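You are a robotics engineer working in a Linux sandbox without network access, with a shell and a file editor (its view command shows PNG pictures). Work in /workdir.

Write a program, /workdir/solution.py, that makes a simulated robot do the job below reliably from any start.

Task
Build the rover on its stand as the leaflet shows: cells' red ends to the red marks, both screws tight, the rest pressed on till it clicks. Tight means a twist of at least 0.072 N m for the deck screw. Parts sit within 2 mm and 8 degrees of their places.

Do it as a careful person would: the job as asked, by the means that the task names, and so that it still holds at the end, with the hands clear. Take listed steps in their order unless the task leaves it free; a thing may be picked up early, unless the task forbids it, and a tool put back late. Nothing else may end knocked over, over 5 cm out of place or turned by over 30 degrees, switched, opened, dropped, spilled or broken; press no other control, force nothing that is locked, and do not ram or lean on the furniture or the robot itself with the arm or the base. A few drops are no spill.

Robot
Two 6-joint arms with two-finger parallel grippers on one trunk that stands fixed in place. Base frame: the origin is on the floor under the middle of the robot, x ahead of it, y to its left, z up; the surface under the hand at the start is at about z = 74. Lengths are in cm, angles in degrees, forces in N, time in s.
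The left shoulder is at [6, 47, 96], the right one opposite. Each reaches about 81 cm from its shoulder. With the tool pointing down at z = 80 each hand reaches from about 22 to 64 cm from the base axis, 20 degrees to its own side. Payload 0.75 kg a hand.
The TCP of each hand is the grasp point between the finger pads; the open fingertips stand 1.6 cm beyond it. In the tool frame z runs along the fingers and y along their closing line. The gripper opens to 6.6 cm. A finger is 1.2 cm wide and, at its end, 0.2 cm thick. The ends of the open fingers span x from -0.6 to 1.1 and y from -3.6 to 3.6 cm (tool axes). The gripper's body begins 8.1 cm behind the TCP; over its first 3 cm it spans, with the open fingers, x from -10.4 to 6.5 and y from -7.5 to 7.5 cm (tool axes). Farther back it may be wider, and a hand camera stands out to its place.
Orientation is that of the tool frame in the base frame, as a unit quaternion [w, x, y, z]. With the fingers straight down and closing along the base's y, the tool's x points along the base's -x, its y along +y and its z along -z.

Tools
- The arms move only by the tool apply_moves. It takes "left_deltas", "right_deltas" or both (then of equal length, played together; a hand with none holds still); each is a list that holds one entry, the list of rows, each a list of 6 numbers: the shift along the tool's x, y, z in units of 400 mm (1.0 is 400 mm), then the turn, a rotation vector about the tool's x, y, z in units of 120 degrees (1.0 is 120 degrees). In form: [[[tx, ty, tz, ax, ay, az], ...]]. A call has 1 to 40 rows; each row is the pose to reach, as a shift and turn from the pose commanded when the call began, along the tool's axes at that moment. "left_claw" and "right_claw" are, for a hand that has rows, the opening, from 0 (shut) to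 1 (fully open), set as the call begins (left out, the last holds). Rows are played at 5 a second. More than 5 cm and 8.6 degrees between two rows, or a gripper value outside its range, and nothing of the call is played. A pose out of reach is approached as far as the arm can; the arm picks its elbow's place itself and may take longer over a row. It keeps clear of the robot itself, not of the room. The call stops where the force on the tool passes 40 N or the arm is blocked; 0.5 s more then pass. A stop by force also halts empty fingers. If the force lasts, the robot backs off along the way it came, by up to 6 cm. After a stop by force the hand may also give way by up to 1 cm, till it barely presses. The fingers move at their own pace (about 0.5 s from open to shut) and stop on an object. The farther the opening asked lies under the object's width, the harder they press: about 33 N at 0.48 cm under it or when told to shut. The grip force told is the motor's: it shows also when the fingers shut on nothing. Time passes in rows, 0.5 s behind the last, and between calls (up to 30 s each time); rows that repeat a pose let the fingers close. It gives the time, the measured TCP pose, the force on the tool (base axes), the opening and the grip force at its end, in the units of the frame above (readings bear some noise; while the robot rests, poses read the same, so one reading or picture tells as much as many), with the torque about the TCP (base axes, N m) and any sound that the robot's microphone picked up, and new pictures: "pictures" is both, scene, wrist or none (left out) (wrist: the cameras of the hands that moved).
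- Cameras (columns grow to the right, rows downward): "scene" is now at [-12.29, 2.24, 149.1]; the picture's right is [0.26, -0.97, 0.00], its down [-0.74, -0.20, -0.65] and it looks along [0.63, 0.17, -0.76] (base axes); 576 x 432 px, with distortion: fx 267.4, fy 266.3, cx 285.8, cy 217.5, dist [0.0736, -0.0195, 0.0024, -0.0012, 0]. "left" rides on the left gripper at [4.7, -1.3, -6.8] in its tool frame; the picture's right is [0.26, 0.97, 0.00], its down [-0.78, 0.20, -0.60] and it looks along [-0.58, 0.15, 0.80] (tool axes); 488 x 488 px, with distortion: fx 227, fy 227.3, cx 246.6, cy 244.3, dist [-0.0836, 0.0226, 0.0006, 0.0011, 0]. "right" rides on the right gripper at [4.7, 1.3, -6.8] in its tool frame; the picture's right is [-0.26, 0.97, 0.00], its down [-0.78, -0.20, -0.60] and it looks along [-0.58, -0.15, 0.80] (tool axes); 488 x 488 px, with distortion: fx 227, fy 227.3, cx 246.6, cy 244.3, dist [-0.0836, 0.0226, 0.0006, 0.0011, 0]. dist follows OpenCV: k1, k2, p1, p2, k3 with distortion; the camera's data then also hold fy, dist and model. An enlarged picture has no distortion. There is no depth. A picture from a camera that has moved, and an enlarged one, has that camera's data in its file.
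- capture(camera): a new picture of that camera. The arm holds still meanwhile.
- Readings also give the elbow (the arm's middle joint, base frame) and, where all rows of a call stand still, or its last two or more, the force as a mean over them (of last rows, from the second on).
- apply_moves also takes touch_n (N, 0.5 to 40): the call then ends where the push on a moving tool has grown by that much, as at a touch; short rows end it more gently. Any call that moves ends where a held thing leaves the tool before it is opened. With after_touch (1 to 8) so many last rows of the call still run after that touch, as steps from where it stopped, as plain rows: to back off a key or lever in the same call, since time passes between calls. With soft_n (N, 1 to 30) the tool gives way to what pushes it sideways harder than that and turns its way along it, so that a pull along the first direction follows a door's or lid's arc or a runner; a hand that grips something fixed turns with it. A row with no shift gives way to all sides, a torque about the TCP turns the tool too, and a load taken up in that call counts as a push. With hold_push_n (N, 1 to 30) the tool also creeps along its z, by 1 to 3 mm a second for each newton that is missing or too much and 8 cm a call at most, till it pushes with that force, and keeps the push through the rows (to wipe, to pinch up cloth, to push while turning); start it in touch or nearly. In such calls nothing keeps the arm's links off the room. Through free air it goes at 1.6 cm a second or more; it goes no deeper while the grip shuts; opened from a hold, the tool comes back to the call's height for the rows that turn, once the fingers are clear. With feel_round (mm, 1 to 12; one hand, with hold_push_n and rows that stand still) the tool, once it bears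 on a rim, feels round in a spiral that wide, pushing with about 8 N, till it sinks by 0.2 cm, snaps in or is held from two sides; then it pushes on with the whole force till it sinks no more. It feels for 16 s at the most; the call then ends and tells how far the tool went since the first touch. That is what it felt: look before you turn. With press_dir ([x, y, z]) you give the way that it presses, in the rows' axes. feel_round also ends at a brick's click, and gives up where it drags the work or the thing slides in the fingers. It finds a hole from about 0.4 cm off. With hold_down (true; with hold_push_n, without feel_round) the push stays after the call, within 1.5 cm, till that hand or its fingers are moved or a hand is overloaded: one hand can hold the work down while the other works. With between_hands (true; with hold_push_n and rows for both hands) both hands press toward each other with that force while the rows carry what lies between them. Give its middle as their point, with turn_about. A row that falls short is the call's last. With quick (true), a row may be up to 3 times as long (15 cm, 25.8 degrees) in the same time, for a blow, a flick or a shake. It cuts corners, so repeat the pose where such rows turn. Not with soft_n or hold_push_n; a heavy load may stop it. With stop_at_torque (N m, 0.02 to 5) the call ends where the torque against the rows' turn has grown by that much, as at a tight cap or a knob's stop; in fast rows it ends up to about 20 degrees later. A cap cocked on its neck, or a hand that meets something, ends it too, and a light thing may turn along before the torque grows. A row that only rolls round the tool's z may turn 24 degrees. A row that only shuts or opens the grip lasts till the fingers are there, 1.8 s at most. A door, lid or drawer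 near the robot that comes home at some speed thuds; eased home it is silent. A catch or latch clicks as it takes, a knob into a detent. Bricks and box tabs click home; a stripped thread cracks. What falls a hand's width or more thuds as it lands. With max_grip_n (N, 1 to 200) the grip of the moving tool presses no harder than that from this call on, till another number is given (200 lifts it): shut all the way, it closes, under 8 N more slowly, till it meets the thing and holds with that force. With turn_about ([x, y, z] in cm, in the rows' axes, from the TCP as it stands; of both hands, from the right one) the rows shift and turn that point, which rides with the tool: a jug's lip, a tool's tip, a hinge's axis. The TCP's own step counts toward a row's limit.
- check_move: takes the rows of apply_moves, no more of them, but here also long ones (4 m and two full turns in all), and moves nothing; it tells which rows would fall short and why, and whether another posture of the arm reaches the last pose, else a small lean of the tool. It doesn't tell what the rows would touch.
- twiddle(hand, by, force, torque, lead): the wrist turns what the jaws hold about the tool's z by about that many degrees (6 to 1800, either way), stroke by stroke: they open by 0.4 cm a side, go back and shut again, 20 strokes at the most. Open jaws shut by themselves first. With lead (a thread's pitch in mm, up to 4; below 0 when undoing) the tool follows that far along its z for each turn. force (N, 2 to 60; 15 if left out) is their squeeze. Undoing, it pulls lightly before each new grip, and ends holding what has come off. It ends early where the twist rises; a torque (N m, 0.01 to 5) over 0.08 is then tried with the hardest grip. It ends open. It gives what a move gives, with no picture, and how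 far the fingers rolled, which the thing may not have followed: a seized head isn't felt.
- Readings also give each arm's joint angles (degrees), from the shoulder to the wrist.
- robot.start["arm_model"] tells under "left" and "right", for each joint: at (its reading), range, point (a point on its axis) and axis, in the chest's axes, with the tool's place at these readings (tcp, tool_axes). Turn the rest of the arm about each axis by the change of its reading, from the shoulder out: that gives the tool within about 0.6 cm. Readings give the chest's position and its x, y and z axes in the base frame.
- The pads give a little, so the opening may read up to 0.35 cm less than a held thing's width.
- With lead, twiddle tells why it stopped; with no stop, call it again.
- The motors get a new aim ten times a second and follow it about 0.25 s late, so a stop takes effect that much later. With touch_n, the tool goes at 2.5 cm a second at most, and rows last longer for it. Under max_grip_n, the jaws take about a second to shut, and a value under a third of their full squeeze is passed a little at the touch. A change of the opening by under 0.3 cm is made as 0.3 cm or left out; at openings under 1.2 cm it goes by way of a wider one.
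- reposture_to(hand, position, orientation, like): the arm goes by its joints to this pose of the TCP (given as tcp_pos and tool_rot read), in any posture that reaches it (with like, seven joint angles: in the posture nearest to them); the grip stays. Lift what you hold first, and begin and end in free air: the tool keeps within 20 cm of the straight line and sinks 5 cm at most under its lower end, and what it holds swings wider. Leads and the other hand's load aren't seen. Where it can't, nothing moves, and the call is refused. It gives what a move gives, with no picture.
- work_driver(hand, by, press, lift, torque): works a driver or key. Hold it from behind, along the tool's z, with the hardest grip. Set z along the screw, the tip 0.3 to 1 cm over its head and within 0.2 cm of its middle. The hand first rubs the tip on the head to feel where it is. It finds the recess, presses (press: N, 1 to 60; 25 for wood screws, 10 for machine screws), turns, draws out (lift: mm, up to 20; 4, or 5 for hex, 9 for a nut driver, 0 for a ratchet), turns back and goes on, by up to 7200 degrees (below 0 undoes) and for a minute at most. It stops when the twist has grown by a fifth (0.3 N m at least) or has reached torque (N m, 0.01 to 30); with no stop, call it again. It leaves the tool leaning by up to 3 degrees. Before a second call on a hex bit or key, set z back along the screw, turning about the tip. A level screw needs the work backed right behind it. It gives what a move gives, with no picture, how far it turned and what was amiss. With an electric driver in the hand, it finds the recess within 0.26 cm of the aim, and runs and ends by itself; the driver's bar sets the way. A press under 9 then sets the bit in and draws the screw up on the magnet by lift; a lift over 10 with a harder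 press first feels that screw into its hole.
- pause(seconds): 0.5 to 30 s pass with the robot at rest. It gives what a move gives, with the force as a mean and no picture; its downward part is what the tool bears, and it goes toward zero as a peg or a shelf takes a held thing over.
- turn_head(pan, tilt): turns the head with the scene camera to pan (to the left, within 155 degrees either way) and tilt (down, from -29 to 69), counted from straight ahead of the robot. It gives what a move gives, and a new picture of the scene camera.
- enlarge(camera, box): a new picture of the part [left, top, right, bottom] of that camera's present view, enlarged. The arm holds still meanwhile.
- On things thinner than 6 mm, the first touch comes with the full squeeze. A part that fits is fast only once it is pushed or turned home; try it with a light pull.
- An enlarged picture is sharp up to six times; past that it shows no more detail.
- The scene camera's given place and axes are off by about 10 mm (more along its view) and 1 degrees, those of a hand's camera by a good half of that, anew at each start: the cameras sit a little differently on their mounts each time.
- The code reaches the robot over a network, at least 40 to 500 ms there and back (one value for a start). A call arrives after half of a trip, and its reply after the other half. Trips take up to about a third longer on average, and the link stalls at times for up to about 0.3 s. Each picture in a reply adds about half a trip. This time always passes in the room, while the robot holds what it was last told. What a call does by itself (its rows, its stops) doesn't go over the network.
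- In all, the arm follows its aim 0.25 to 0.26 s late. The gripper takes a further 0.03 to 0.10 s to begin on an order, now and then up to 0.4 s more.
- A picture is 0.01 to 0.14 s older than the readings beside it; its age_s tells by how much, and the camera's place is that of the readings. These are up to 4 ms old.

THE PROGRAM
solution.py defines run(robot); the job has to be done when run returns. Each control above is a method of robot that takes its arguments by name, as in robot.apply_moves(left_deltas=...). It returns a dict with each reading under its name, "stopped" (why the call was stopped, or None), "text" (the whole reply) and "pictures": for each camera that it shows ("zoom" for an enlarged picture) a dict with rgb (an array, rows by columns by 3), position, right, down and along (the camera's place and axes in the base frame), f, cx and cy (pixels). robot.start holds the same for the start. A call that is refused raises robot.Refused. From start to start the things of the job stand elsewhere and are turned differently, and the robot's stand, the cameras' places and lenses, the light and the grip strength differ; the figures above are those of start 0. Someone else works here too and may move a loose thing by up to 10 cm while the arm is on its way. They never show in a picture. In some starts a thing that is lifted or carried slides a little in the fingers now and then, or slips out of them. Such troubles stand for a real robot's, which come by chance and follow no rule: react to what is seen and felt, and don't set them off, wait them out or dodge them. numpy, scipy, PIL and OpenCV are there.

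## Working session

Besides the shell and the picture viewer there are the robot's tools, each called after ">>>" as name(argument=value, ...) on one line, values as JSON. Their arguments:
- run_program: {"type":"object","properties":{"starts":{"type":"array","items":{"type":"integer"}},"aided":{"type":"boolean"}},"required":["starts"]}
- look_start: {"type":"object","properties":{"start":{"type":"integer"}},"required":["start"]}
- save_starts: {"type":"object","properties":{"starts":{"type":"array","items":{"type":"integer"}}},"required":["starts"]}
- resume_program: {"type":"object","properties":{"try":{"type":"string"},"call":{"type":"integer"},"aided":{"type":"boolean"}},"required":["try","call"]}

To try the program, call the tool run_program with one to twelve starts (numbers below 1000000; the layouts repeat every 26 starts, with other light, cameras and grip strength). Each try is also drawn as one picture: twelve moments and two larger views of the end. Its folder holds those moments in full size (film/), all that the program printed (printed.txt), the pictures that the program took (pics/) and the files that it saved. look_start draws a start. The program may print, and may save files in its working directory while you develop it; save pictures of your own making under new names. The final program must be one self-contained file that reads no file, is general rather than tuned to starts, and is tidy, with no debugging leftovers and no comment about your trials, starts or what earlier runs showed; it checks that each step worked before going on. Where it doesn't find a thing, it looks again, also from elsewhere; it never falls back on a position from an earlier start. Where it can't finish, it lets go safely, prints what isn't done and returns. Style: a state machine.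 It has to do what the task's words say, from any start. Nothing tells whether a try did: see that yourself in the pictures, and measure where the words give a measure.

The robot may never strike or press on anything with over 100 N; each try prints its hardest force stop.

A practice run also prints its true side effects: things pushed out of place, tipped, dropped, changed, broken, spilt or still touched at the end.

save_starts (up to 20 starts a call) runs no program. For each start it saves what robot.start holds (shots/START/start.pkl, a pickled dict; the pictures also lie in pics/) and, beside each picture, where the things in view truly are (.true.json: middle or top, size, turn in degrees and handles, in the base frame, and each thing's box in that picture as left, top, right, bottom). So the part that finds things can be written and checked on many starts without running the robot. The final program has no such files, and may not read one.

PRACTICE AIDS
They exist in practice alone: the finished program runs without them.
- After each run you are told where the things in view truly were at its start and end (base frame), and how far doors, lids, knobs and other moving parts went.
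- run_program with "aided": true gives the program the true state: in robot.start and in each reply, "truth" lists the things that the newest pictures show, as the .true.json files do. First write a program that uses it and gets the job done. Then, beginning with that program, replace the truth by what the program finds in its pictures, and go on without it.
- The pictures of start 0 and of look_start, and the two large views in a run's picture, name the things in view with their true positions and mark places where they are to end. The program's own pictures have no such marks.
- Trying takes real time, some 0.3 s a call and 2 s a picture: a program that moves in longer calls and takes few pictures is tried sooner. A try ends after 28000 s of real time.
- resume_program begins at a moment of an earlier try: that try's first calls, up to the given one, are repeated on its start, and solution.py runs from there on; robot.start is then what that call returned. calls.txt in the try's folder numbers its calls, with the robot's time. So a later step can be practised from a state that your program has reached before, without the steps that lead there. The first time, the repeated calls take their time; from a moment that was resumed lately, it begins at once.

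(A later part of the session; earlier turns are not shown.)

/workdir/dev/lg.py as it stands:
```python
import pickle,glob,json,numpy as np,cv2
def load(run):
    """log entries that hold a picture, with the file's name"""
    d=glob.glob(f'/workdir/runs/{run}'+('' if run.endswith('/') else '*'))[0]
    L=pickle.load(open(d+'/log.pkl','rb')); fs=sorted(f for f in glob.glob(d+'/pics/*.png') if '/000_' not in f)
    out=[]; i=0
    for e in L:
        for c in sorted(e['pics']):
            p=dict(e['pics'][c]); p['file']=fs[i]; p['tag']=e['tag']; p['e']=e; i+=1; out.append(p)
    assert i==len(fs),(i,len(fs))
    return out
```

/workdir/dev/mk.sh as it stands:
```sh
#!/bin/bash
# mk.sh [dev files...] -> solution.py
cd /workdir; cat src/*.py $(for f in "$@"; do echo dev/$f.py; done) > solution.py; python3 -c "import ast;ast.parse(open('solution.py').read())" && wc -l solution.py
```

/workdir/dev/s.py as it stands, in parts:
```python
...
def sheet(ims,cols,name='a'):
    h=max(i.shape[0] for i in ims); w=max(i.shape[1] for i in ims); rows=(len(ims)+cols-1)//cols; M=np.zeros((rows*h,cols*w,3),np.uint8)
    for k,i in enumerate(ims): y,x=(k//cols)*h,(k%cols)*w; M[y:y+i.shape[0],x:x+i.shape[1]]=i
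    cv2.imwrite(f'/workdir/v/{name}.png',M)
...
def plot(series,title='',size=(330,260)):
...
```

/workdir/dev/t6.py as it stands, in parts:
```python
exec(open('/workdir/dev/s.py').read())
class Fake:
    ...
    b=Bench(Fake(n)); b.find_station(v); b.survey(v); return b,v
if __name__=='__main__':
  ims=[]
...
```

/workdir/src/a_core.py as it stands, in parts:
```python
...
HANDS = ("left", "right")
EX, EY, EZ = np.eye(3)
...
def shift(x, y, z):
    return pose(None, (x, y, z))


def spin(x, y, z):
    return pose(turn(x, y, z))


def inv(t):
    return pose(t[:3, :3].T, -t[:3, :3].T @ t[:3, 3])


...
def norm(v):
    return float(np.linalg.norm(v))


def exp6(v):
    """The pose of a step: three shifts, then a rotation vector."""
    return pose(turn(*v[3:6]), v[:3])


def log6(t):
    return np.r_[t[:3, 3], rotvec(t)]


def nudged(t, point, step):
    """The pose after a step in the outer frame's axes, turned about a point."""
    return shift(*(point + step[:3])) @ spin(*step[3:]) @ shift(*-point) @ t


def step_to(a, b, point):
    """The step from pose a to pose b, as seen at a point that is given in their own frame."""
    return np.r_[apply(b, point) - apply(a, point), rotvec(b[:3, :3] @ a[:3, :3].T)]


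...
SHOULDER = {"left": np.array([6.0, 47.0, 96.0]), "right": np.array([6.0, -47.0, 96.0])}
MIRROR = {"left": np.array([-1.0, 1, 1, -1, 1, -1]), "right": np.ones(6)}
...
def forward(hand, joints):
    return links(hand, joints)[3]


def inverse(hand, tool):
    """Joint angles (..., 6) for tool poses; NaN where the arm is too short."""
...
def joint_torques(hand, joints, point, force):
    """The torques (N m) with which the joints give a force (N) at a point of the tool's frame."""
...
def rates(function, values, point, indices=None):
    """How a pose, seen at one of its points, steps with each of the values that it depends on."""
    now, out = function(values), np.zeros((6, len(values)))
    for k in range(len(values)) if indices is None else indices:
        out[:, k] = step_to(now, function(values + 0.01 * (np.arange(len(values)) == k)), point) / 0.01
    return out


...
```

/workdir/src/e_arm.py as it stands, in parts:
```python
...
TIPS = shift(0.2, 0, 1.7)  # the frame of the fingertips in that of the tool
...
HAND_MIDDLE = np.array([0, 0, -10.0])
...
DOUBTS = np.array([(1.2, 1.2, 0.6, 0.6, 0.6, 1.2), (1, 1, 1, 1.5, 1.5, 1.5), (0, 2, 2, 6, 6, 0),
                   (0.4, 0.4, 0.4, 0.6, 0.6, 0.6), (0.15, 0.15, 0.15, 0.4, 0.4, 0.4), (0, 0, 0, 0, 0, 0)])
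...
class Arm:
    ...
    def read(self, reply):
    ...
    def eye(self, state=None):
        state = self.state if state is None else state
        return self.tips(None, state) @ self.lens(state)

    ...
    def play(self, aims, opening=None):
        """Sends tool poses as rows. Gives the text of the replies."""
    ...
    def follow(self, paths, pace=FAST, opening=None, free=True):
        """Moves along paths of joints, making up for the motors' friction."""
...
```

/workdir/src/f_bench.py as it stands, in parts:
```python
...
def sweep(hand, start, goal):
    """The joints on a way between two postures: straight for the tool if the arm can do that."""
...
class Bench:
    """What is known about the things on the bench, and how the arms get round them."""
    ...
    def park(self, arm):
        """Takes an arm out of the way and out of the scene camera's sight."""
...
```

View /workdir/v/a.png

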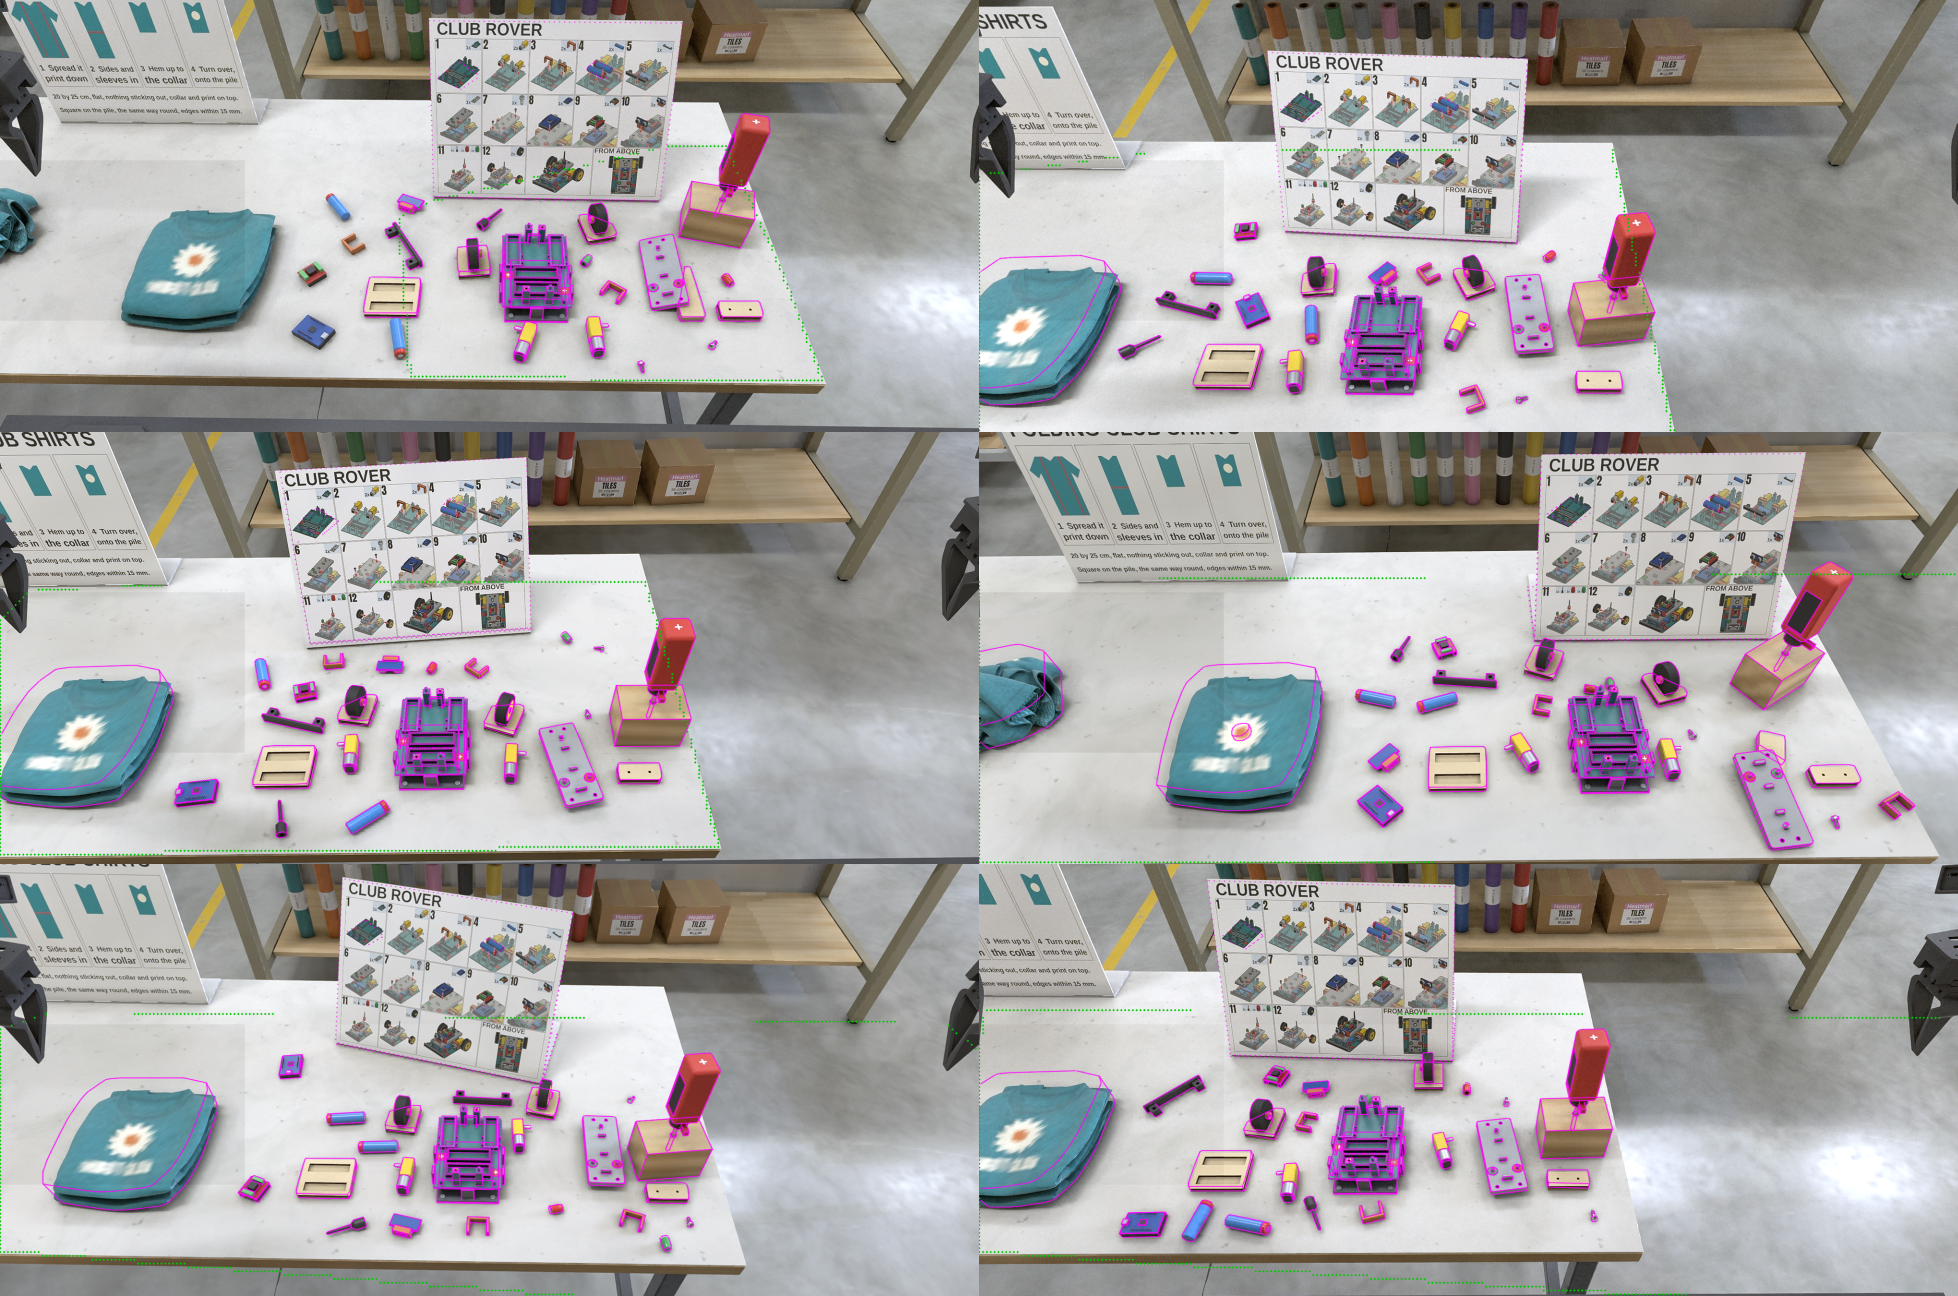

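```bash
cd /workdir; python3 - <<'E'
import pickle,numpy as np
np.set_printoptions(suppress=True,precision=1,linewidth=200)
L=pickle.load(open('runs/010_start10/log.pkl','rb'))
for e in L[-8:]:
    if 'q' in e: print(e['tag'],e['hand'],e['q'])
E
python3 -c "
import cv2
im=cv2.imread('/workdir/runs/010_start10/film.png'); print(im.shape); cv2.imwrite('/workdir/v/a.png',im[im.shape[0]*3//5:])"
```

```text
lag right [ 75.1  39.3  88.1 -72.6  42.3 -71.2]
lag right [ 74.4  39.2  89.1 -70.9  42.  -65. ]
lag right [ 74.5  39.3  89.1 -70.9  42.  -65. ]
lag right [ 74.5  39.3  89.1 -70.9  42.  -65. ]
lag right [ 74.5  39.3  89.1 -70.9  42.  -65. ]
lag right [ 74.5  39.3  89.  -70.9  42.  -65. ]
view right [ 74.5  39.3  89.  -70.9  42.  -65. ]
(1000, 1280, 3)
```

View /workdir/v/a.png

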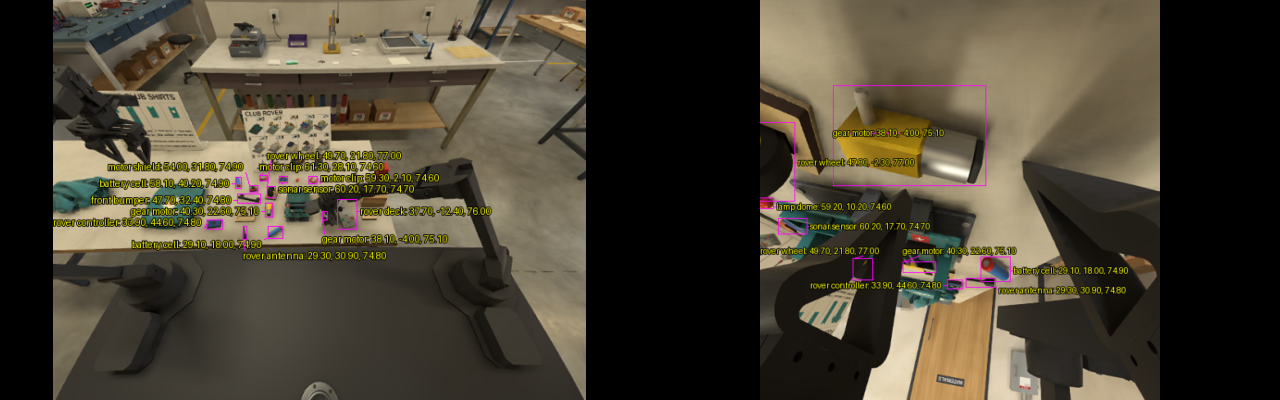

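```bash
cd /workdir; cat > dev/t7.py <<'E'
exec(open('/workdir/dev/s.py').read())
from scipy.optimize import least_squares
sets=[]
for f in sorted(glob.glob('/workdir/runs/0[01][09]_start*/log.pkl')):
    L=pickle.load(open(f,'rb')); R=[e for e in L if e['tag']=='rover'][0]['R']
    for h in HANDS:
        V=[e for e in L if e['tag']=='view' and e['hand']==h and e['score']>.72]; F=[e for e in L if e['tag']=='finger' and e['hand']==h]
        if len(V)>8: sets.append((f.split('/')[-2],h,R,V,F))
def feats(h,q,mode):
    lv=joint_torques(h,q,HAND_MIDDLE,EZ); out=[]
    if 'y' in mode: out+=[(j,lv[:,j],[0,3,3,15,15,15][j]) for j in(1,2,3,4)]
    if 's' in mode: out+=[(j,np.tanh(lv[:,j]/.005),1.5) for j in(3,4)]
    if '6' in mode:
        l6=-(forward(h,q)[:,2,1])*MIRROR[h][5]; out+=[(5,np.tanh(l6/.1),1.5),(5,l6,1.5)]
    if 'g' in mode: out+=[(j,(q[:,j]-q[:,j].mean())/100,2) for j in range(6)]
    if 'e' in mode: out+=[(j,fn(np.radians(q[:,j])),1) for j in range(6) for fn in(np.sin,np.cos)]
    return out
def fit(S,mode,show=False):
    name,h,R,V,F=S; q=np.array([e['q'] for e in V]); Fe=feats(h,q,mode)
    if 'b' in mode: Fe+=[(j,np.tanh((np.array([e['aim'] for e in V])-q)[:,j]/.1),.5) for j in range(6)]
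    seen=[R@inv(e['rel']) for e in V]; M=V[0]['mount']
    sig=np.r_[DOUBTS[0],[1.5]*6,[.5]*3,[1]*3,[f[2] for f in Fe]]
    def res(x,full=False):
        d=np.tile(x[6:12],(len(q),1))
        for (j,v,_),c in zip(Fe,x[18:]): d[:,j]+=c*v
        E=nudged(np.eye(4),SHOULDER[h],x[:6])@forward(h,q+d)@TIPS@M@exp6(x[12:18]); tip=inv(M)[:3,3]
        r=np.array([step_to(a,b,tip) for a,b in zip(E,seen)])
        if full: return r,np.array([np.r_[a[:3]@t[:3,:3],a[3:]@t[:3,:3]] for a,t in zip(r,forward(h,q))])
        fr=[step_to(inv(M@exp6(x[12:18])),f['rel'],np.zeros(3))/[.05,.05,.1,.4,.4,.4] for f in F]
        return np.r_[(r/np.repeat([.05,.2],3)).ravel(),np.ravel(fr),x/sig]
    o=least_squares(res,np.zeros(len(sig)),loss='soft_l1',f_scale=2,max_nfev=12); return o.x,res(o.x,True),q
if __name__=='__main__':
  for mode in sys.argv[1:]:
    out=[fit(S,mode.strip('-')) for S in sets[::2 if len(sys.argv)>2 else 1]]; r=np.vstack([o[1][0] for o in out]); rl=np.vstack([o[1][1] for o in out]); X=np.array([o[0] for o in out])
    print(mode,'mad',1.48*np.median(abs(r),0)*[10,10,10,1,1,1],'tool',1.48*np.median(abs(rl),0)*[10,10,10,1,1,1]); print('  mean',X.mean(0)); print('  std ',X.std(0))
E
python3 dev/t7.py - y ys ys6 ys6b ys6g ys6e
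```

```text
- mad [0.19 0.17 0.2  0.07 0.08 0.04] tool [0.22 0.18 0.18 0.07 0.07 0.05]
  mean [-0.22 -0.12  0.2   0.01  0.05  0.03 -0.11 -0.   -0.01 -0.31  0.74  0.1   0.01  0.02 -0.29  0.04  0.03  0.12]
  std  [1.23 1.06 0.09 0.17 0.28 0.5  0.71 0.29 0.27 3.16 1.08 1.98 0.33 0.24 0.51 0.28 0.45 0.47]
y mad [0.2  0.18 0.17 0.07 0.08 0.04] tool [0.21 0.19 0.16 0.07 0.07 0.05]
  mean [-0.27 -0.14  0.21  0.02  0.07  0.04 -0.13 -0.03 -0.   -0.32  0.74  0.17  0.02  0.02 -0.29  0.05 -0.03  0.2  -0.04  0.13 -0.01  0.12]
  std  [1.1  1.1  0.15 0.16 0.26 0.46 0.68 0.24 0.2  3.16 1.09 1.72 0.33 0.24 0.51 0.29 0.63 0.58 0.13 0.41 0.76 0.38]
ys mad [0.2  0.18 0.18 0.06 0.07 0.05] tool [0.19 0.17 0.16 0.06 0.07 0.05]
  mean [-0.25 -0.12  0.2   0.03  0.04  0.07 -0.08 -0.02 -0.04 -0.3   0.77  0.22  0.02  0.02 -0.29  0.03 -0.04  0.23 -0.03  0.03 -0.09  0.29  0.   -0.02]
  std  [1.16 1.05 0.12 0.2  0.19 0.54 0.65 0.17 0.25 3.15 1.05 1.72 0.33 0.24 0.51 0.28 0.62 0.55 0.17 0.32 1.4  0.64 0.04 0.06]
ys6 mad [0.2  0.18 0.17 0.05 0.07 0.05] tool [0.19 0.17 0.16 0.06 0.07 0.05]
  mean [-0.25 -0.12  0.2   0.03  0.04  0.07 -0.08 -0.03 -0.03 -0.3   0.77  0.22  0.02  0.02 -0.29  0.03 -0.04  0.23 -0.03  0.03 -0.    0.27 -0.   -0.02  0.01 -0.02]
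  std  [1.15 1.05 0.12 0.2  0.19 0.54 0.65 0.17 0.25 3.15 1.06 1.73 0.33 0.24 0.51 0.28 0.62 0.55 0.16 0.31 1.29 0.65 0.04 0.06 0.02 0.05]
ys6b mad [0.19 0.18 0.18 0.07 0.08 0.05] tool [0.21 0.19 0.18 0.08 0.08 0.06]
  mean [-0.25 -0.16  0.23 -0.02  0.04  0.08 -0.1   0.01  0.01 -0.31  0.75 -0.04  0.01  0.03 -0.29  0.06  0.06  0.07 -0.04  0.02 -0.16  0.28 -0.02 -0.02  0.03  0.    0.    0.02 -0.   -0.    0.    0.  ]
  std  [1.12 1.09 0.17 0.23 0.15 0.5  0.61 0.12 0.22 3.09 1.04 1.82 0.33 0.26 0.52 0.31 0.57 0.43 0.18 0.39 1.17 0.49 0.05 0.07 0.07 0.06 0.02 0.08 0.03 0.06 0.05 0.03]
ys6g mad [0.2  0.18 0.16 0.07 0.07 0.05] tool [0.2  0.18 0.18 0.07 0.08 0.04]
  mean [-0.21 -0.11  0.19  0.    0.03  0.06 -0.06  0.03 -0.11 -0.31  0.78  0.18  0.02  0.03 -0.3   0.04  0.    0.19  0.   -0.1  -0.21  0.23 -0.02 -0.03  0.03 -0.   -0.04  0.01  0.01  0.04  0.08  0.  ]
  std  [1.2  1.01 0.12 0.24 0.17 0.55 0.68 0.24 0.23 3.09 0.99 1.68 0.34 0.23 0.51 0.27 0.62 0.61 0.18 0.4  1.71 0.83 0.04 0.05 0.07 0.11 0.17 0.12 0.11 0.08 0.21 0.02]
ys6e mad [0.21 0.17 0.17 0.06 0.06 0.06] tool [0.19 0.19 0.14 0.07 0.07 0.05]
  mean [-0.25 -0.12  0.23  0.    0.07  0.06 -0.13  0.03 -0.1  -0.25  0.55 -0.05  0.01  0.04 -0.3   0.05  0.04  0.09  0.03 -0.08 -0.1   0.21  0.01  0.01  0.01 -0.03 -0.02  0.06  0.05 -0.01  0.02 -0.01 -0.02
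 -0.08  0.19  0.06 -0.01 -0.  ]
  std  [1.15 1.05 0.13 0.17 0.22 0.39 0.55 0.13 0.29 3.11 0.76 1.71 0.34 0.25 0.51 0.3  0.77 0.58 0.18 0.36 1.04 0.64 0.07 0.04 0.08 0.19 0.18 0.19 0.06 0.1  0.11 0.13 0.18 0.19 0.31 0.23 0.08 0.11]
```

```bash
cd /workdir; cat > dev/t8.py <<'E'
import sys; sys.argv=['x']; __name__='m'
exec(open('/workdir/dev/t7.py').read())
D=[]
for S in sets:
    x,(r,rl),q=fit(S[:4]+([],),''); M=S[3][0]['mount']@exp6(x[12:18])
    D.append(np.r_[np.ravel([log6(M@f['rel']) for f in S[4]]),x[6:18]])
D=np.array(D); print('tips 6.6/3.5 mean',D.mean(0)[:12],'\nstd',D.std(0)[:12],'\ndiff',(D[:,:6]-D[:,6:12]).mean(0),(D[:,:6]-D[:,6:12]).std(0)); print('zeros,mount',D.mean(0)[12:],D.std(0)[12:])
print(np.array([[f['score'] for f in S[4]] for S in sets]).T)
P=[[] for _ in range(12)]; E1=[];E2=[]
for f in sorted(glob.glob('/workdir/runs/0[01][09]_start*/log.pkl')):
    L=pickle.load(open(f,'rb')); E1+=[e['e1'] for e in L if e['tag']=='settle']; E2+=[e['e2'] for e in L if e['tag']=='settle']
    for h in HANDS:
        G=[e for e in L if e['tag']=='lag' and e['hand']==h][1:]; q=np.array([e['q'] for e in G]); a=np.array([e['aim'] for e in G]); w=np.array([e['ways'] for e in G]); tr=np.array([e['travel'] for e in G]); lv=joint_torques(h,q,HAND_MIDDLE,EZ)
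        row=[]
        for j in range(6):
            ok=(abs(w[:,j])>.9); P[j].append(np.c_[lv[:,j],(a-q)[:,j],w[:,j],tr][ok])
print('after go',np.percentile(np.linalg.norm(np.array(E1)[:,:3],axis=1),[50,90,99,100]),'settled',np.percentile(np.linalg.norm(np.array(E2)[:,:3],axis=1),[50,90,99,100]),np.percentile(np.linalg.norm(np.array(E2)[:,3:],axis=1),[50,90,99,100]))
ims=[]
for j in range(6):
    X=[]
    for d in P[j]:
        A=np.c_[d[:,0]*0+1,d[:,2],d[:,0],abs(d[:,0])*d[:,2]]; x=np.linalg.lstsq(A,d[:,1],rcond=1e-4)[0]; X.append(np.r_[x,np.std(A@x-d[:,1])])
    print(j,np.mean(X,0),np.std(X,0))
    for sel in(lambda d:d[:,3]>5,lambda d:d[:,3]<5):
        d=np.vstack(P[j][:8]); d=d[sel(d)]; x=d[:,0] if 0<j<5 else np.arange(len(d)); ims.append(plot([(x[d[:,2]*s>0],d[d[:,2]*s>0,1]) for s in(1,-1)],size=(260,260)))
sheet(ims[::2]+ims[1::2],6)
E
python3 dev/t8.py
```

```text
tips 6.6/3.5 mean [ 0.12 -0.04 -0.    0.11 -0.16 -0.22  0.11 -0.02  0.01  0.08 -0.28 -0.19] 
std [0.08 0.13 0.27 0.2  0.13 0.9  0.07 0.08 0.21 0.24 0.25 0.75] 
diff [ 0.01 -0.02 -0.01  0.03  0.12 -0.03] [0.03 0.07 0.1  0.23 0.23 0.38]
zeros,mount [-0.06 -0.02 -0.12 -0.    0.38  0.07  0.03 -0.16 -0.21  0.    0.01  0.1 ] [0.64 0.25 0.26 2.72 1.33 1.59 0.33 0.31 0.59 0.32 0.61 0.66]
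[[0.87 0.57 0.92 0.79 0.82 0.8  0.83 0.87 0.87 0.91 0.86 0.89 0.81 0.89 0.81 0.74 0.88 0.84 0.82 0.62 0.87 0.76 0.84 0.92 0.85 0.9 ]
 [0.92 0.74 0.91 0.9  0.89 0.9  0.89 0.84 0.9  0.92 0.89 0.9  0.9  0.93 0.89 0.78 0.92 0.91 0.92 0.73 0.89 0.91 0.92 0.93 0.92 0.91]]
after go [0.18 0.57 2.46 4.76] settled [0.12 0.25 0.56 5.09] [ 0.25  0.44  0.99 45.08]
0 [0.09 0.23 0.   0.   0.25] [0.43 0.43 0.   0.   0.88]
1 [0.13 0.4  3.16 1.45 0.14] [0.32 0.32 0.55 0.53 0.03]
2 [ 1.06  1.82  4.32 -4.64  0.4 ] [ 6.23  6.16 19.1  18.86  0.67]
3 [-0.2  -0.02 12.24  9.28  0.65] [ 1.01  0.73 38.01 43.46  1.92]
4 [-0.11  0.28  0.39 -2.57  0.36] [ 0.45  0.66  9.08 13.21  0.71]
5 [-0.36  0.56 -0.   -0.    1.39] [1.95 1.97 0.   0.   5.62]
```

View /workdir/v/a.png

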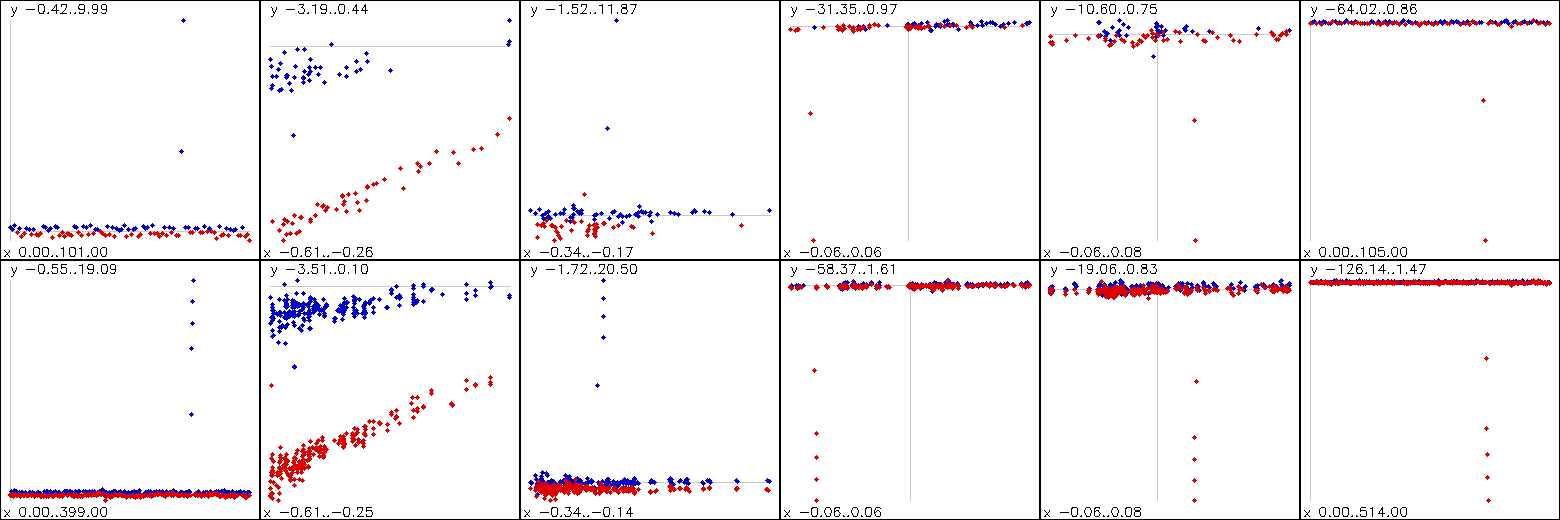

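```bash
cd /workdir; cat > dev/t9.py <<'E'
exec(open('/workdir/dev/s.py').read())
for f in sorted(glob.glob('/workdir/runs/0[01][09]_start*/log.pkl')):
    L=pickle.load(open(f,'rb')); G=[e for e in L if e['tag']=='lag']; n=0
    for i,e in enumerate(G):
        if i>1 and abs(e['aim']-e['q']).max()>4 and n<2: print(f[-22:],e['hand'],'prev',G[i-1]['q'],'q',e['q'],'aim',e['aim']); n+=1
L=pickle.load(open('/workdir/runs/010_start2/log.pkl','rb')); G=[e for e in L if e['tag'] in('lag','settle')]
for i,e in enumerate(G[16:40],16):
    if e['tag']=='settle': print('settle',e['e2'])
    else: print('moved',(e['q']-[g for g in G[:i] if 'q' in g][-1]['q']).round(2),'ways',e['ways'].round(0),'lag',e['aim']-e['q'],'miss',e['aim']-e['pred'])
E
python3 dev/t9.py
```

```text
ns/010_start10/log.pkl right prev [46.43 48.71 49.2  14.77 67.59 73.21] q [ 75.1   39.28  87.58 -71.8   42.49 -71.31] aim [ 78.88  39.32  92.83 -84.58  38.08 -94.04]
ns/010_start10/log.pkl right prev [ 75.1   39.28  87.58 -71.8   42.49 -71.31] q [ 75.14  39.3   88.09 -72.6   42.29 -71.21] aim [  82.27   39.37   97.96  -95.75   33.95 -115.31]
moved [-0.19  0.16 -0.89 -0.31 -0.07 -0.19] ways [-1.  1. -1. -1. -1. -1.] lag [-0.24 -0.65 -0.26 -0.05 -0.42 -0.3 ] miss [-0.04 -0.09  0.64  0.16 -0.28 -0.09]
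settle [-0.11  0.13 -0.27  0.15  0.33 -0.09]
moved [-15.73 -14.72  22.26  38.16 -17.84  62.88] ways [-1. -1.  1.  1. -1.  1.] lag [-0.14 -3.02  0.46  0.31 -0.56 -0.09] miss [ 0.08 -0.03  0.31  0.35 -0.04 -0.3 ]
moved [ 0.01 -0.24  0.75  0.32 -0.4  -0.59] ways [ 1. -1.  1.  1. -1. -1.] lag [ 0.1  -2.79  0.01  0.34 -0.19 -0.07] miss [ 0.07  0.21 -0.44  0.04  0.36  0.29]
moved [ 0.04  0.08 -0.24  0.12  0.37  0.2 ] ways [ 1.  1. -1.  1.  1.  1.] lag [ 0.13 -0.4  -0.78  0.25  0.13  0.05] miss [ 0.03  0.12 -0.2  -0.08 -0.01  0.09]
moved [ 0.06  0.32 -0.56 -0.    0.04  0.11] ways [ 0.  1. -1. -0. -0.  0.] lag [ 0.09 -0.61 -0.4   0.04 -0.38  0.  ] miss [ 0.1  -0.19  0.36 -0.16 -0.28  0.04]
moved [-0.04 -0.46  0.85  0.02 -0.31 -0.3 ] ways [-1. -1.  1. -1. -1. -1.] lag [-0.12 -2.65 -0.28  0.02 -0.07  0.19] miss [ 0.02  0.26 -0.49 -0.1   0.26  0.29]
moved [ 0.04  0.13 -0.38 -0.15  0.49  0.39] ways [ 1.  1. -1. -1.  1.  1.] lag [ 0.09 -0.37 -0.72  0.08 -0.06  0.01] miss [-0.02  0.13 -0.11  0.05 -0.24 -0.1 ]
moved [-0.05  0.05 -0.1   0.12 -0.09 -0.21] ways [-1.  1. -1.  1. -1. -1.] lag [-0.1  -0.34 -0.69  0.22 -0.32  0.12] miss [ 0.03  0.08 -0.01 -0.07 -0.14  0.1 ]
settle [ 0.04 -0.02 -0.06  0.02 -0.07  0.09]
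moved [ -18.03    7.16   11.82   51.8    -4.57 -115.19] ways [-1.  1.  1.  1. -1. -1.] lag [-0.12 -0.42  0.17  0.48 -0.05 -0.12] miss [-0.01 -0.05  0.28  0.15 -0.55 -0.18]
moved [-0.09 -0.04  0.27  0.   -0.1  -0.12] ways [-0. -1.  1.  1. -1. -1.] lag [-0.01 -2.7   0.16  0.62 -0.48 -0.17] miss [ 0.   -0.02  0.01  0.15 -0.45 -0.06]
moved [ 0.06 -0.    0.11  0.49 -0.62 -0.39] ways [ 1. -1.  0.  1. -1. -1.] lag [ 0.11 -2.69  0.04  0.22 -0.12  0.19] miss [ 0.01 -0.01  0.26 -0.34  0.17  0.33]
moved [ 0.2  -0.07 -0.29 -0.79 -0.02  0.81] ways [ 1. -1. -1. -1.  1.  1.] lag [-0.07 -2.65 -0.41  0.6   0.37 -0.37] miss [-0.18  0.06  0.19  0.45  0.2  -0.48]
moved [-0.04 -0.    0.12  0.19  0.23 -0.19] ways [-1.  1.  1.  1.  1. -1.] lag [-0.29 -0.34  0.24  0.78  0.33 -0.48] miss [-0.15  0.06  0.08  0.26 -0.03 -0.28]
moved [-0.24  0.27 -0.02  0.19  0.09 -0.32] ways [-1.  1.  1.  1. -1. -1.] lag [-0.16 -0.57  0.31  0.74 -0.33 -0.33] miss [ 0.09 -0.21  0.1   0.07 -0.13  0.03]
moved [ 0.01 -0.19  0.29  0.12 -0.41  0.02] ways [ 1. -1.  1.  1. -1.  1.] lag [ 0.09 -2.71  0.08  0.65 -0.   -0.13] miss [ 0.08 -0.02 -0.19 -0.06  0.28  0.02]
settle [-0.06 -0.12  0.14 -0.15 -0.05 -0.32]
moved [ 17.15  -5.23 -10.33 -59.72  -5.72  56.48] ways [ 1. -1.  1. -1. -1.  1.] lag [ 0.17 -2.78 -0.11  0.23 -0.17  0.02] miss [ 0.11  0.01 -0.24  0.04  0.47  0.16]
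moved [0.12 0.02 0.01 0.39 0.31 0.  ] ways [ 1.  0. -1.  1.  1.  1.] lag [ 0.15 -0.67 -0.77  0.17  0.34  0.17] miss [-0.01  0.96 -0.26 -0.35  0.16  0.16]
moved [-0.1  -0.03 -0.18  0.04  0.42 -0.18] ways [-0. -0. -1. -1.  1.  1.] lag [ 0.01 -2.24 -0.83 -0.22  0.06  0.44] miss [ 0.   -0.6  -0.08 -0.4  -0.27  0.34]
moved [ 0.01  0.02 -0.22 -0.25 -0.43  0.06] ways [ 1.  1. -1. -1. -1.  1.] lag [ 0.24 -0.49 -0.66 -0.23 -0.05  0.55] miss [ 0.08  0.01  0.14 -0.15  0.16  0.27]
moved [ 0.12  0.03  0.1  -0.06  0.09  0.13] ways [ 1.  0.  1. -1.  1.  1.] lag [ 0.17 -0.97 -0.04 -0.25  0.25  0.56] miss [-0.04  0.66  0.05 -0.09  0.07  0.14]
moved [-0.12 -0.    0.14 -0.33  0.23  0.49] ways [-1. -1.  1. -1.  1.  1.] lag [-0.05 -2.8  -0.15  0.04  0.07  0.13] miss [ 0.08 -0.02 -0.09  0.25 -0.16 -0.35]
```

```bash
cd /workdir; cat > dev/e6.py <<'E'
def run(robot):
    b=Bench(robot); a=b.arms[1]
    for x in b.arms: b.park(x)
    q0=inverse('right',shift(40,-15,92)@spin(0,0,20)@spin(0,160,0)@spin(20,0,0))
    a.follow([sweep('right',a.joints,q0)]); D=[]
    def go(tag,qs):
        t=a.play(forward('right',np.array(qs))); D.append(dict(tag=tag,aim=np.array(qs[-1]),q=a.joints,text=t))
    c=q0+[0,-1.5,0,0,0,0]; u=np.array([.05,.2,.1,.1,.1,.1]); k=0
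    for d in [1]*12+[-1]*24+[1]*24+[-1]*12: k+=d; go('step',[c+u*k])
    for k in (12,-12,12,-12,8,-8,8,-8,20,-20): go('jump',[c+u*k]); go('hold',[c+u*k]*5)
    p=-20
    for k in (12,-12,12,-12,8,-8,8,-8,20,-20): go('ramp',[c+u*x for x in np.linspace(p,k,9)[1:]]); p=k
    for j in range(6):
        e=np.eye(6)[j]
        for k in (0,12,-12,12,14,16,-8,-10,-12): go(f'one{j}',[c+u*e*k])
    for s in (1,-1,1,-1):
        go('far',[c+u*s*20]); go('dither',[c+u*x*s for x in(-10,9,-8,7,-6,5,-4,3,-2,1,0)])
    pickle.dump(dict(D=D,c=c,u=u),open('log.pkl','wb'))
    q=np.array([75.1,39.3,87.6,-71.8,42.5,-71.3]); a.follow([sweep('right',a.joints,q)]); print(a.follow([np.linspace(q,q+[4,0,5,-13,-4,-23],9)])[:900])
E
dev/mk.sh hook e6
```

```text
1364 solution.py
```

>>> run_program(starts=[10])

```text
start 10: the program ran to its end; ended at 191 s after 171 calls; force stops 0; side effects: none; picture: runs/011_start10/film.png
truly, at the start (base frame, cm): gear motor middle [40.3, 22.6, 75.1], turned -177.0 degrees; gear motor middle [38.1, -4.0, 75.1], turned 176.0 degrees; battery cell middle [58.1, 40.2, 74.9], turned -160.0 degrees; battery cell middle [29.1, 18.0, 74.9], turned -53.0 degrees; rover deck middle [37.7, -12.4, 76.0], turned -77.0 degrees; motor clip middle [61.3, 28.1, 74.6], turned -83.0 degrees; motor clip middle [59.3, 2.1, 74.6], turned -131.0 degrees; front bumper middle [47.7, 32.4, 74.8], turned -106.0 degrees; deck screw middle [48.7, -16.6, 74.4], turned 0.0 degrees; rover controller middle [33.9, 44.6, 74.8], turned 7.0 degrees; motor shield middle [54.0, 31.8, 74.9], turned -166.0 degrees; sonar sensor middle [60.2, 17.7, 74.7], turned -93.0 degrees; lamp dome middle [66.6, -14.8, 74.6], turned -151.0 degrees; lamp dome middle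 [59.2, 10.2, 74.6], turned 156.0 degrees; rover antenna middle [29.3, 30.9, 74.8], turned 15.0 degrees; rover wheel middle [49.7, 21.8, 77.0], turned 170.0 degrees
truly, at the end (base frame, cm): gear motor middle [40.3, 22.6, 75.1], turned -177.0 degrees; gear motor middle [38.1, -4.0, 75.1], turned 176.0 degrees; battery cell middle [58.1, 40.2, 74.9], turned -160.0 degrees; battery cell middle [29.1, 18.0, 74.9], turned -53.0 degrees; rover deck middle [37.7, -12.4, 76.0], turned -77.0 degrees; motor clip middle [61.3, 28.1, 74.6], turned -83.0 degrees; motor clip middle [59.3, 2.1, 74.6], turned -131.0 degrees; front bumper middle [47.7, 32.4, 74.8], turned -106.0 degrees; deck screw middle [48.7, -16.6, 74.4], turned 0.0 degrees; rover controller middle [33.9, 44.6, 74.8], turned 7.0 degrees; motor shield middle [54.0, 31.8, 74.9], turned -166.0 degrees; sonar sensor middle [60.2, 17.7, 74.7], turned -93.0 degrees; lamp dome middle [59.2, 10.2, 74.6], turned 156.0 degrees; rover antenna middle [29.3, 30.9, 74.8], turned 15.0 degrees; rover wheel middle [49.7, 21.8, 77.0], turned 170.0 degrees; rover wheel middle [47.8, -2.3, 77.0], turned 159.0 degrees
time_s: 190.5
left_tcp_pos: [32.1, 50.02, 111.4]
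left_tool_rot: [-0.01, -0.002, 1.0, -0.006]
left_wrist_force: [0.1, -0.2, 0.4]
left_torque: [-0.03, 0.0, 0.03]
left_gripper_width: 6.6
left_gripper_force: 0.1
left_joint angles: [-7.0, -16.7, 0.0, 97.2, 0.6, 100.6, -6.7]
left_elbow: [3.08, 46.6, 126.39]
right_tcp_pos: [32.75, 5.0, 85.14]
right_tool_rot: [-0.094, 0.885, 0.145, 0.433]
right_wrist_force: [0.4, 1.9, 2.6]
right_torque: [-0.09, -0.03, -0.2]
right_gripper_width: 6.6
right_gripper_force: 0.0
right_joint angles: [75.5, 39.6, 0.0, 87.3, -72.5, 42.4, -70.5]
right_elbow: [11.9, -24.0, 115.3]
right hand out of reach, approached as far as the arm can: row 1 (row 1: the arm would meet the robot's body; short by 0.3 cm and 0.0 degrees)
right joints allow a turn about the tool's z of: [0.0, 0.0]
chest position: [-0.0, 0.01, 95.99]
chest axes: [[1.0, 0.0, 0.0], [0.0, 1.0, 0.0], [0.0, 0.0, 1
```

```bash
cd /workdir; cat > dev/t9.py <<'E'
exec(open('/workdir/dev/s.py').read())
d=pickle.load(open(sorted(glob.glob('/workdir/runs/011_*/log.pkl'))[-1],'rb')); D,c=d['D'],d['c']; ims=[]
def sel(t): return np.array([e['aim']-c for e in D if e['tag']==t]),np.array([e['q']-c for e in D if e['tag']==t])
for j in range(6):
    a,q=sel('step'); ims.append(plot([(a[s,j],q[s,j]) for s in(slice(0,12),slice(12,36),slice(36,60),slice(60,72))],size=(260,260)))
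for j in range(6): ims.append(plot([(sel(t)[0][:,j],(sel(t)[0]-sel(t)[1])[:,j]) for t in('jump','hold','ramp',f'one{j}')],size=(260,260)))
print(c,sel('dither')[1],sep='\n'); sheet(ims,6)
E
python3 dev/t9.py
```

```text
[ 54.72  20.67  91.2  -30.66  65.54  50.96]
[[-0.1   1.54  0.29  0.25 -0.16 -0.15]
 [-0.1   0.92  0.38  0.07 -0.26  0.16]
 [-0.08  1.25  0.39  0.27 -0.07 -0.16]
 [-0.11  1.09  0.36  0.24 -0.06  0.03]]
```

View /workdir/v/a.png

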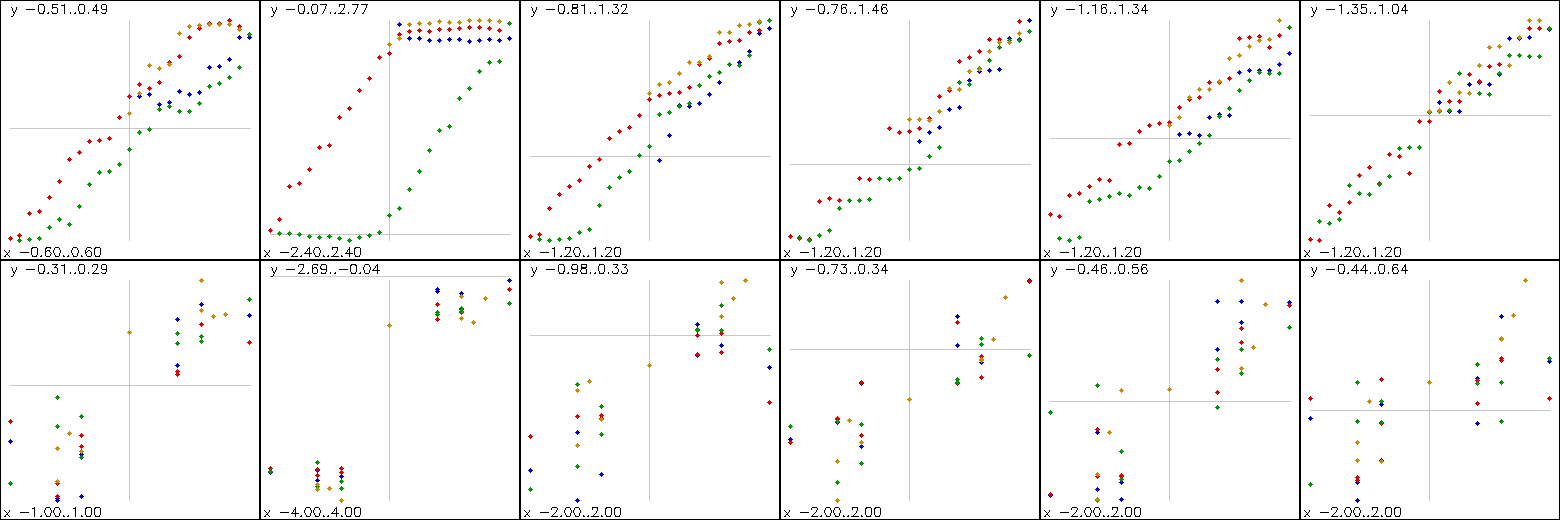

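```bash
cd /workdir; cat > dev/t9.py <<'E'
exec(open('/workdir/dev/s.py').read())
d=pickle.load(open(sorted(glob.glob('/workdir/runs/011_*/log.pkl'))[-1],'rb')); D,c=d['D'],d['c']; ims=[]
def sel(t): return np.array([e['aim']-c for e in D if e['tag']==t]),np.array([e['q']-c for e in D if e['tag']==t])
J=rates(lambda q:forward('right',q),c,np.zeros(3))
a,q=sel('step'); r=(a-q)[24:36]; r=r-r.mean(0); r2=(a-q)[48:60]; r=np.vstack([r,r2-r2.mean(0)])
print(r.std(0),(r@J.T).std(0)); print(np.corrcoef(r.T)); print(np.c_[r,r@J.T][:12])
a,q=sel('jump'); a2,q2=sel('hold'); print('hold-jump'); print(np.c_[q2-q,(q2-q)@J.T][:6])
a,q=sel('one5'); print('one5'); print(np.c_[a[:,5],q-q[0]])
a,q=sel('one0'); print('one0'); print(np.c_[a[:,0],q-q[0]])
E
python3 dev/t9.py
```

```text
[0.06 0.08 0.08 0.15 0.11 0.15] [0.04 0.05 0.07 0.14 0.15 0.1 ]
[[ 1.   -0.02  0.55 -0.61 -0.31  0.73]
 [-0.02  1.   -0.3   0.29  0.58  0.23]
 [ 0.55 -0.3   1.   -0.54 -0.27  0.31]
 [-0.61  0.29 -0.54  1.    0.24 -0.56]
 [-0.31  0.58 -0.27  0.24  1.   -0.26]
 [ 0.73  0.23  0.31 -0.56 -0.26  1.  ]]
[[ 0.   -0.03 -0.01 -0.06  0.03 -0.15  0.02 -0.01  0.04 -0.09 -0.03  0.15]
 [ 0.05  0.05  0.01 -0.2  -0.05  0.32  0.03  0.02 -0.02  0.02 -0.19 -0.13]
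 [ 0.01  0.01 -0.05  0.21 -0.08  0.03 -0.03  0.07 -0.01  0.23  0.1  -0.06]
 [-0.04  0.03 -0.09  0.12 -0.04 -0.09  0.02  0.04  0.    0.11  0.06  0.02]
 [-0.04 -0.05  0.02  0.01 -0.13  0.12  0.03  0.02  0.03  0.19 -0.08 -0.08]
 [-0.06  0.11 -0.01  0.13  0.17 -0.15 -0.02 -0.07 -0.1  -0.21  0.24 -0.05]
 [-0.   -0.07  0.02  0.03  0.06 -0.16 -0.02 -0.03  0.04 -0.07  0.05  0.1 ]
 [ 0.02  0.02 -0.02 -0.09  0.04  0.03  0.01 -0.01  0.   -0.07 -0.06 -0.  ]
 [ 0.03 -0.   -0.05 -0.16  0.02  0.04  0.03  0.02  0.05 -0.05 -0.15  0.05]
 [-0.01 -0.16 -0.01  0.12 -0.06 -0.14 -0.01  0.04  0.12  0.19  0.    0.1 ]
 [ 0.04  0.07  0.14  0.01  0.08  0.14 -0.08 -0.06 -0.13 -0.17  0.13 -0.13]
 [ 0.    0.01  0.06 -0.11 -0.04  0.03  0.02 -0.02 -0.02 -0.07 -0.06  0.04]]
hold-jump
[[ 0.05  0.2   0.04 -0.01  0.13  0.2  -0.06 -0.03 -0.18 -0.22  0.13 -0.18]
 [-0.01 -0.02 -0.2  -0.02 -0.02 -0.03  0.07  0.08  0.12  0.16 -0.14  0.03]
 [ 0.04  0.19  0.    0.07  0.1   0.01 -0.06 -0.01 -0.16 -0.19  0.2  -0.04]
 [-0.04 -0.06 -0.1  -0.01 -0.06 -0.09  0.07  0.04  0.1   0.13 -0.1   0.07]
 [ 0.14  0.34 -0.01  0.19  0.43 -0.09 -0.19 -0.04 -0.3  -0.56  0.5  -0.05]
 [-0.14 -0.06 -0.33 -0.   -0.03 -0.18  0.18  0.07  0.22  0.27 -0.21  0.04]]
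one5
[[ 0.    0.    0.    0.    0.    0.    0.  ]
 [ 1.2   0.    0.01 -0.03 -0.02  0.08  0.99]
 [-1.2  -0.    0.05 -0.05  0.07  0.09 -0.82]
 [ 1.2  -0.01  0.04 -0.04 -0.01 -0.01  0.99]
 [ 1.4   0.    0.04 -0.04 -0.02 -0.01  1.07]
 [ 1.6  -0.02  0.04 -0.04  0.18 -0.    1.1 ]
 [-0.8  -0.02  0.07 -0.08  0.18  0.03 -0.42]
 [-1.   -0.02  0.05 -0.04  0.18  0.   -0.91]
 [-1.2  -0.03  0.06 -0.03  0.18  0.   -0.91]]
one0
[[ 0.    0.    0.    0.    0.    0.    0.  ]
 [ 0.6   0.54  0.14  0.16  0.02  0.09  0.23]
 [-0.6  -0.19  0.15  0.24  0.    0.08  0.23]
 [ 0.6   0.46  0.17  0.26  0.02  0.06  0.23]
 [ 0.7   0.66  0.2   0.25  0.03  0.05  0.24]
 [ 0.8   0.75  0.18  0.27  0.03  0.08  0.24]
 [-0.4  -0.08  0.19  0.31  0.04 -0.    0.24]
 [-0.5  -0.22  0.18  0.33  0.04  0.02  0.24]
 [-0.6  -0.29  0.22  0.31  0.01  0.02  0.23]]
```

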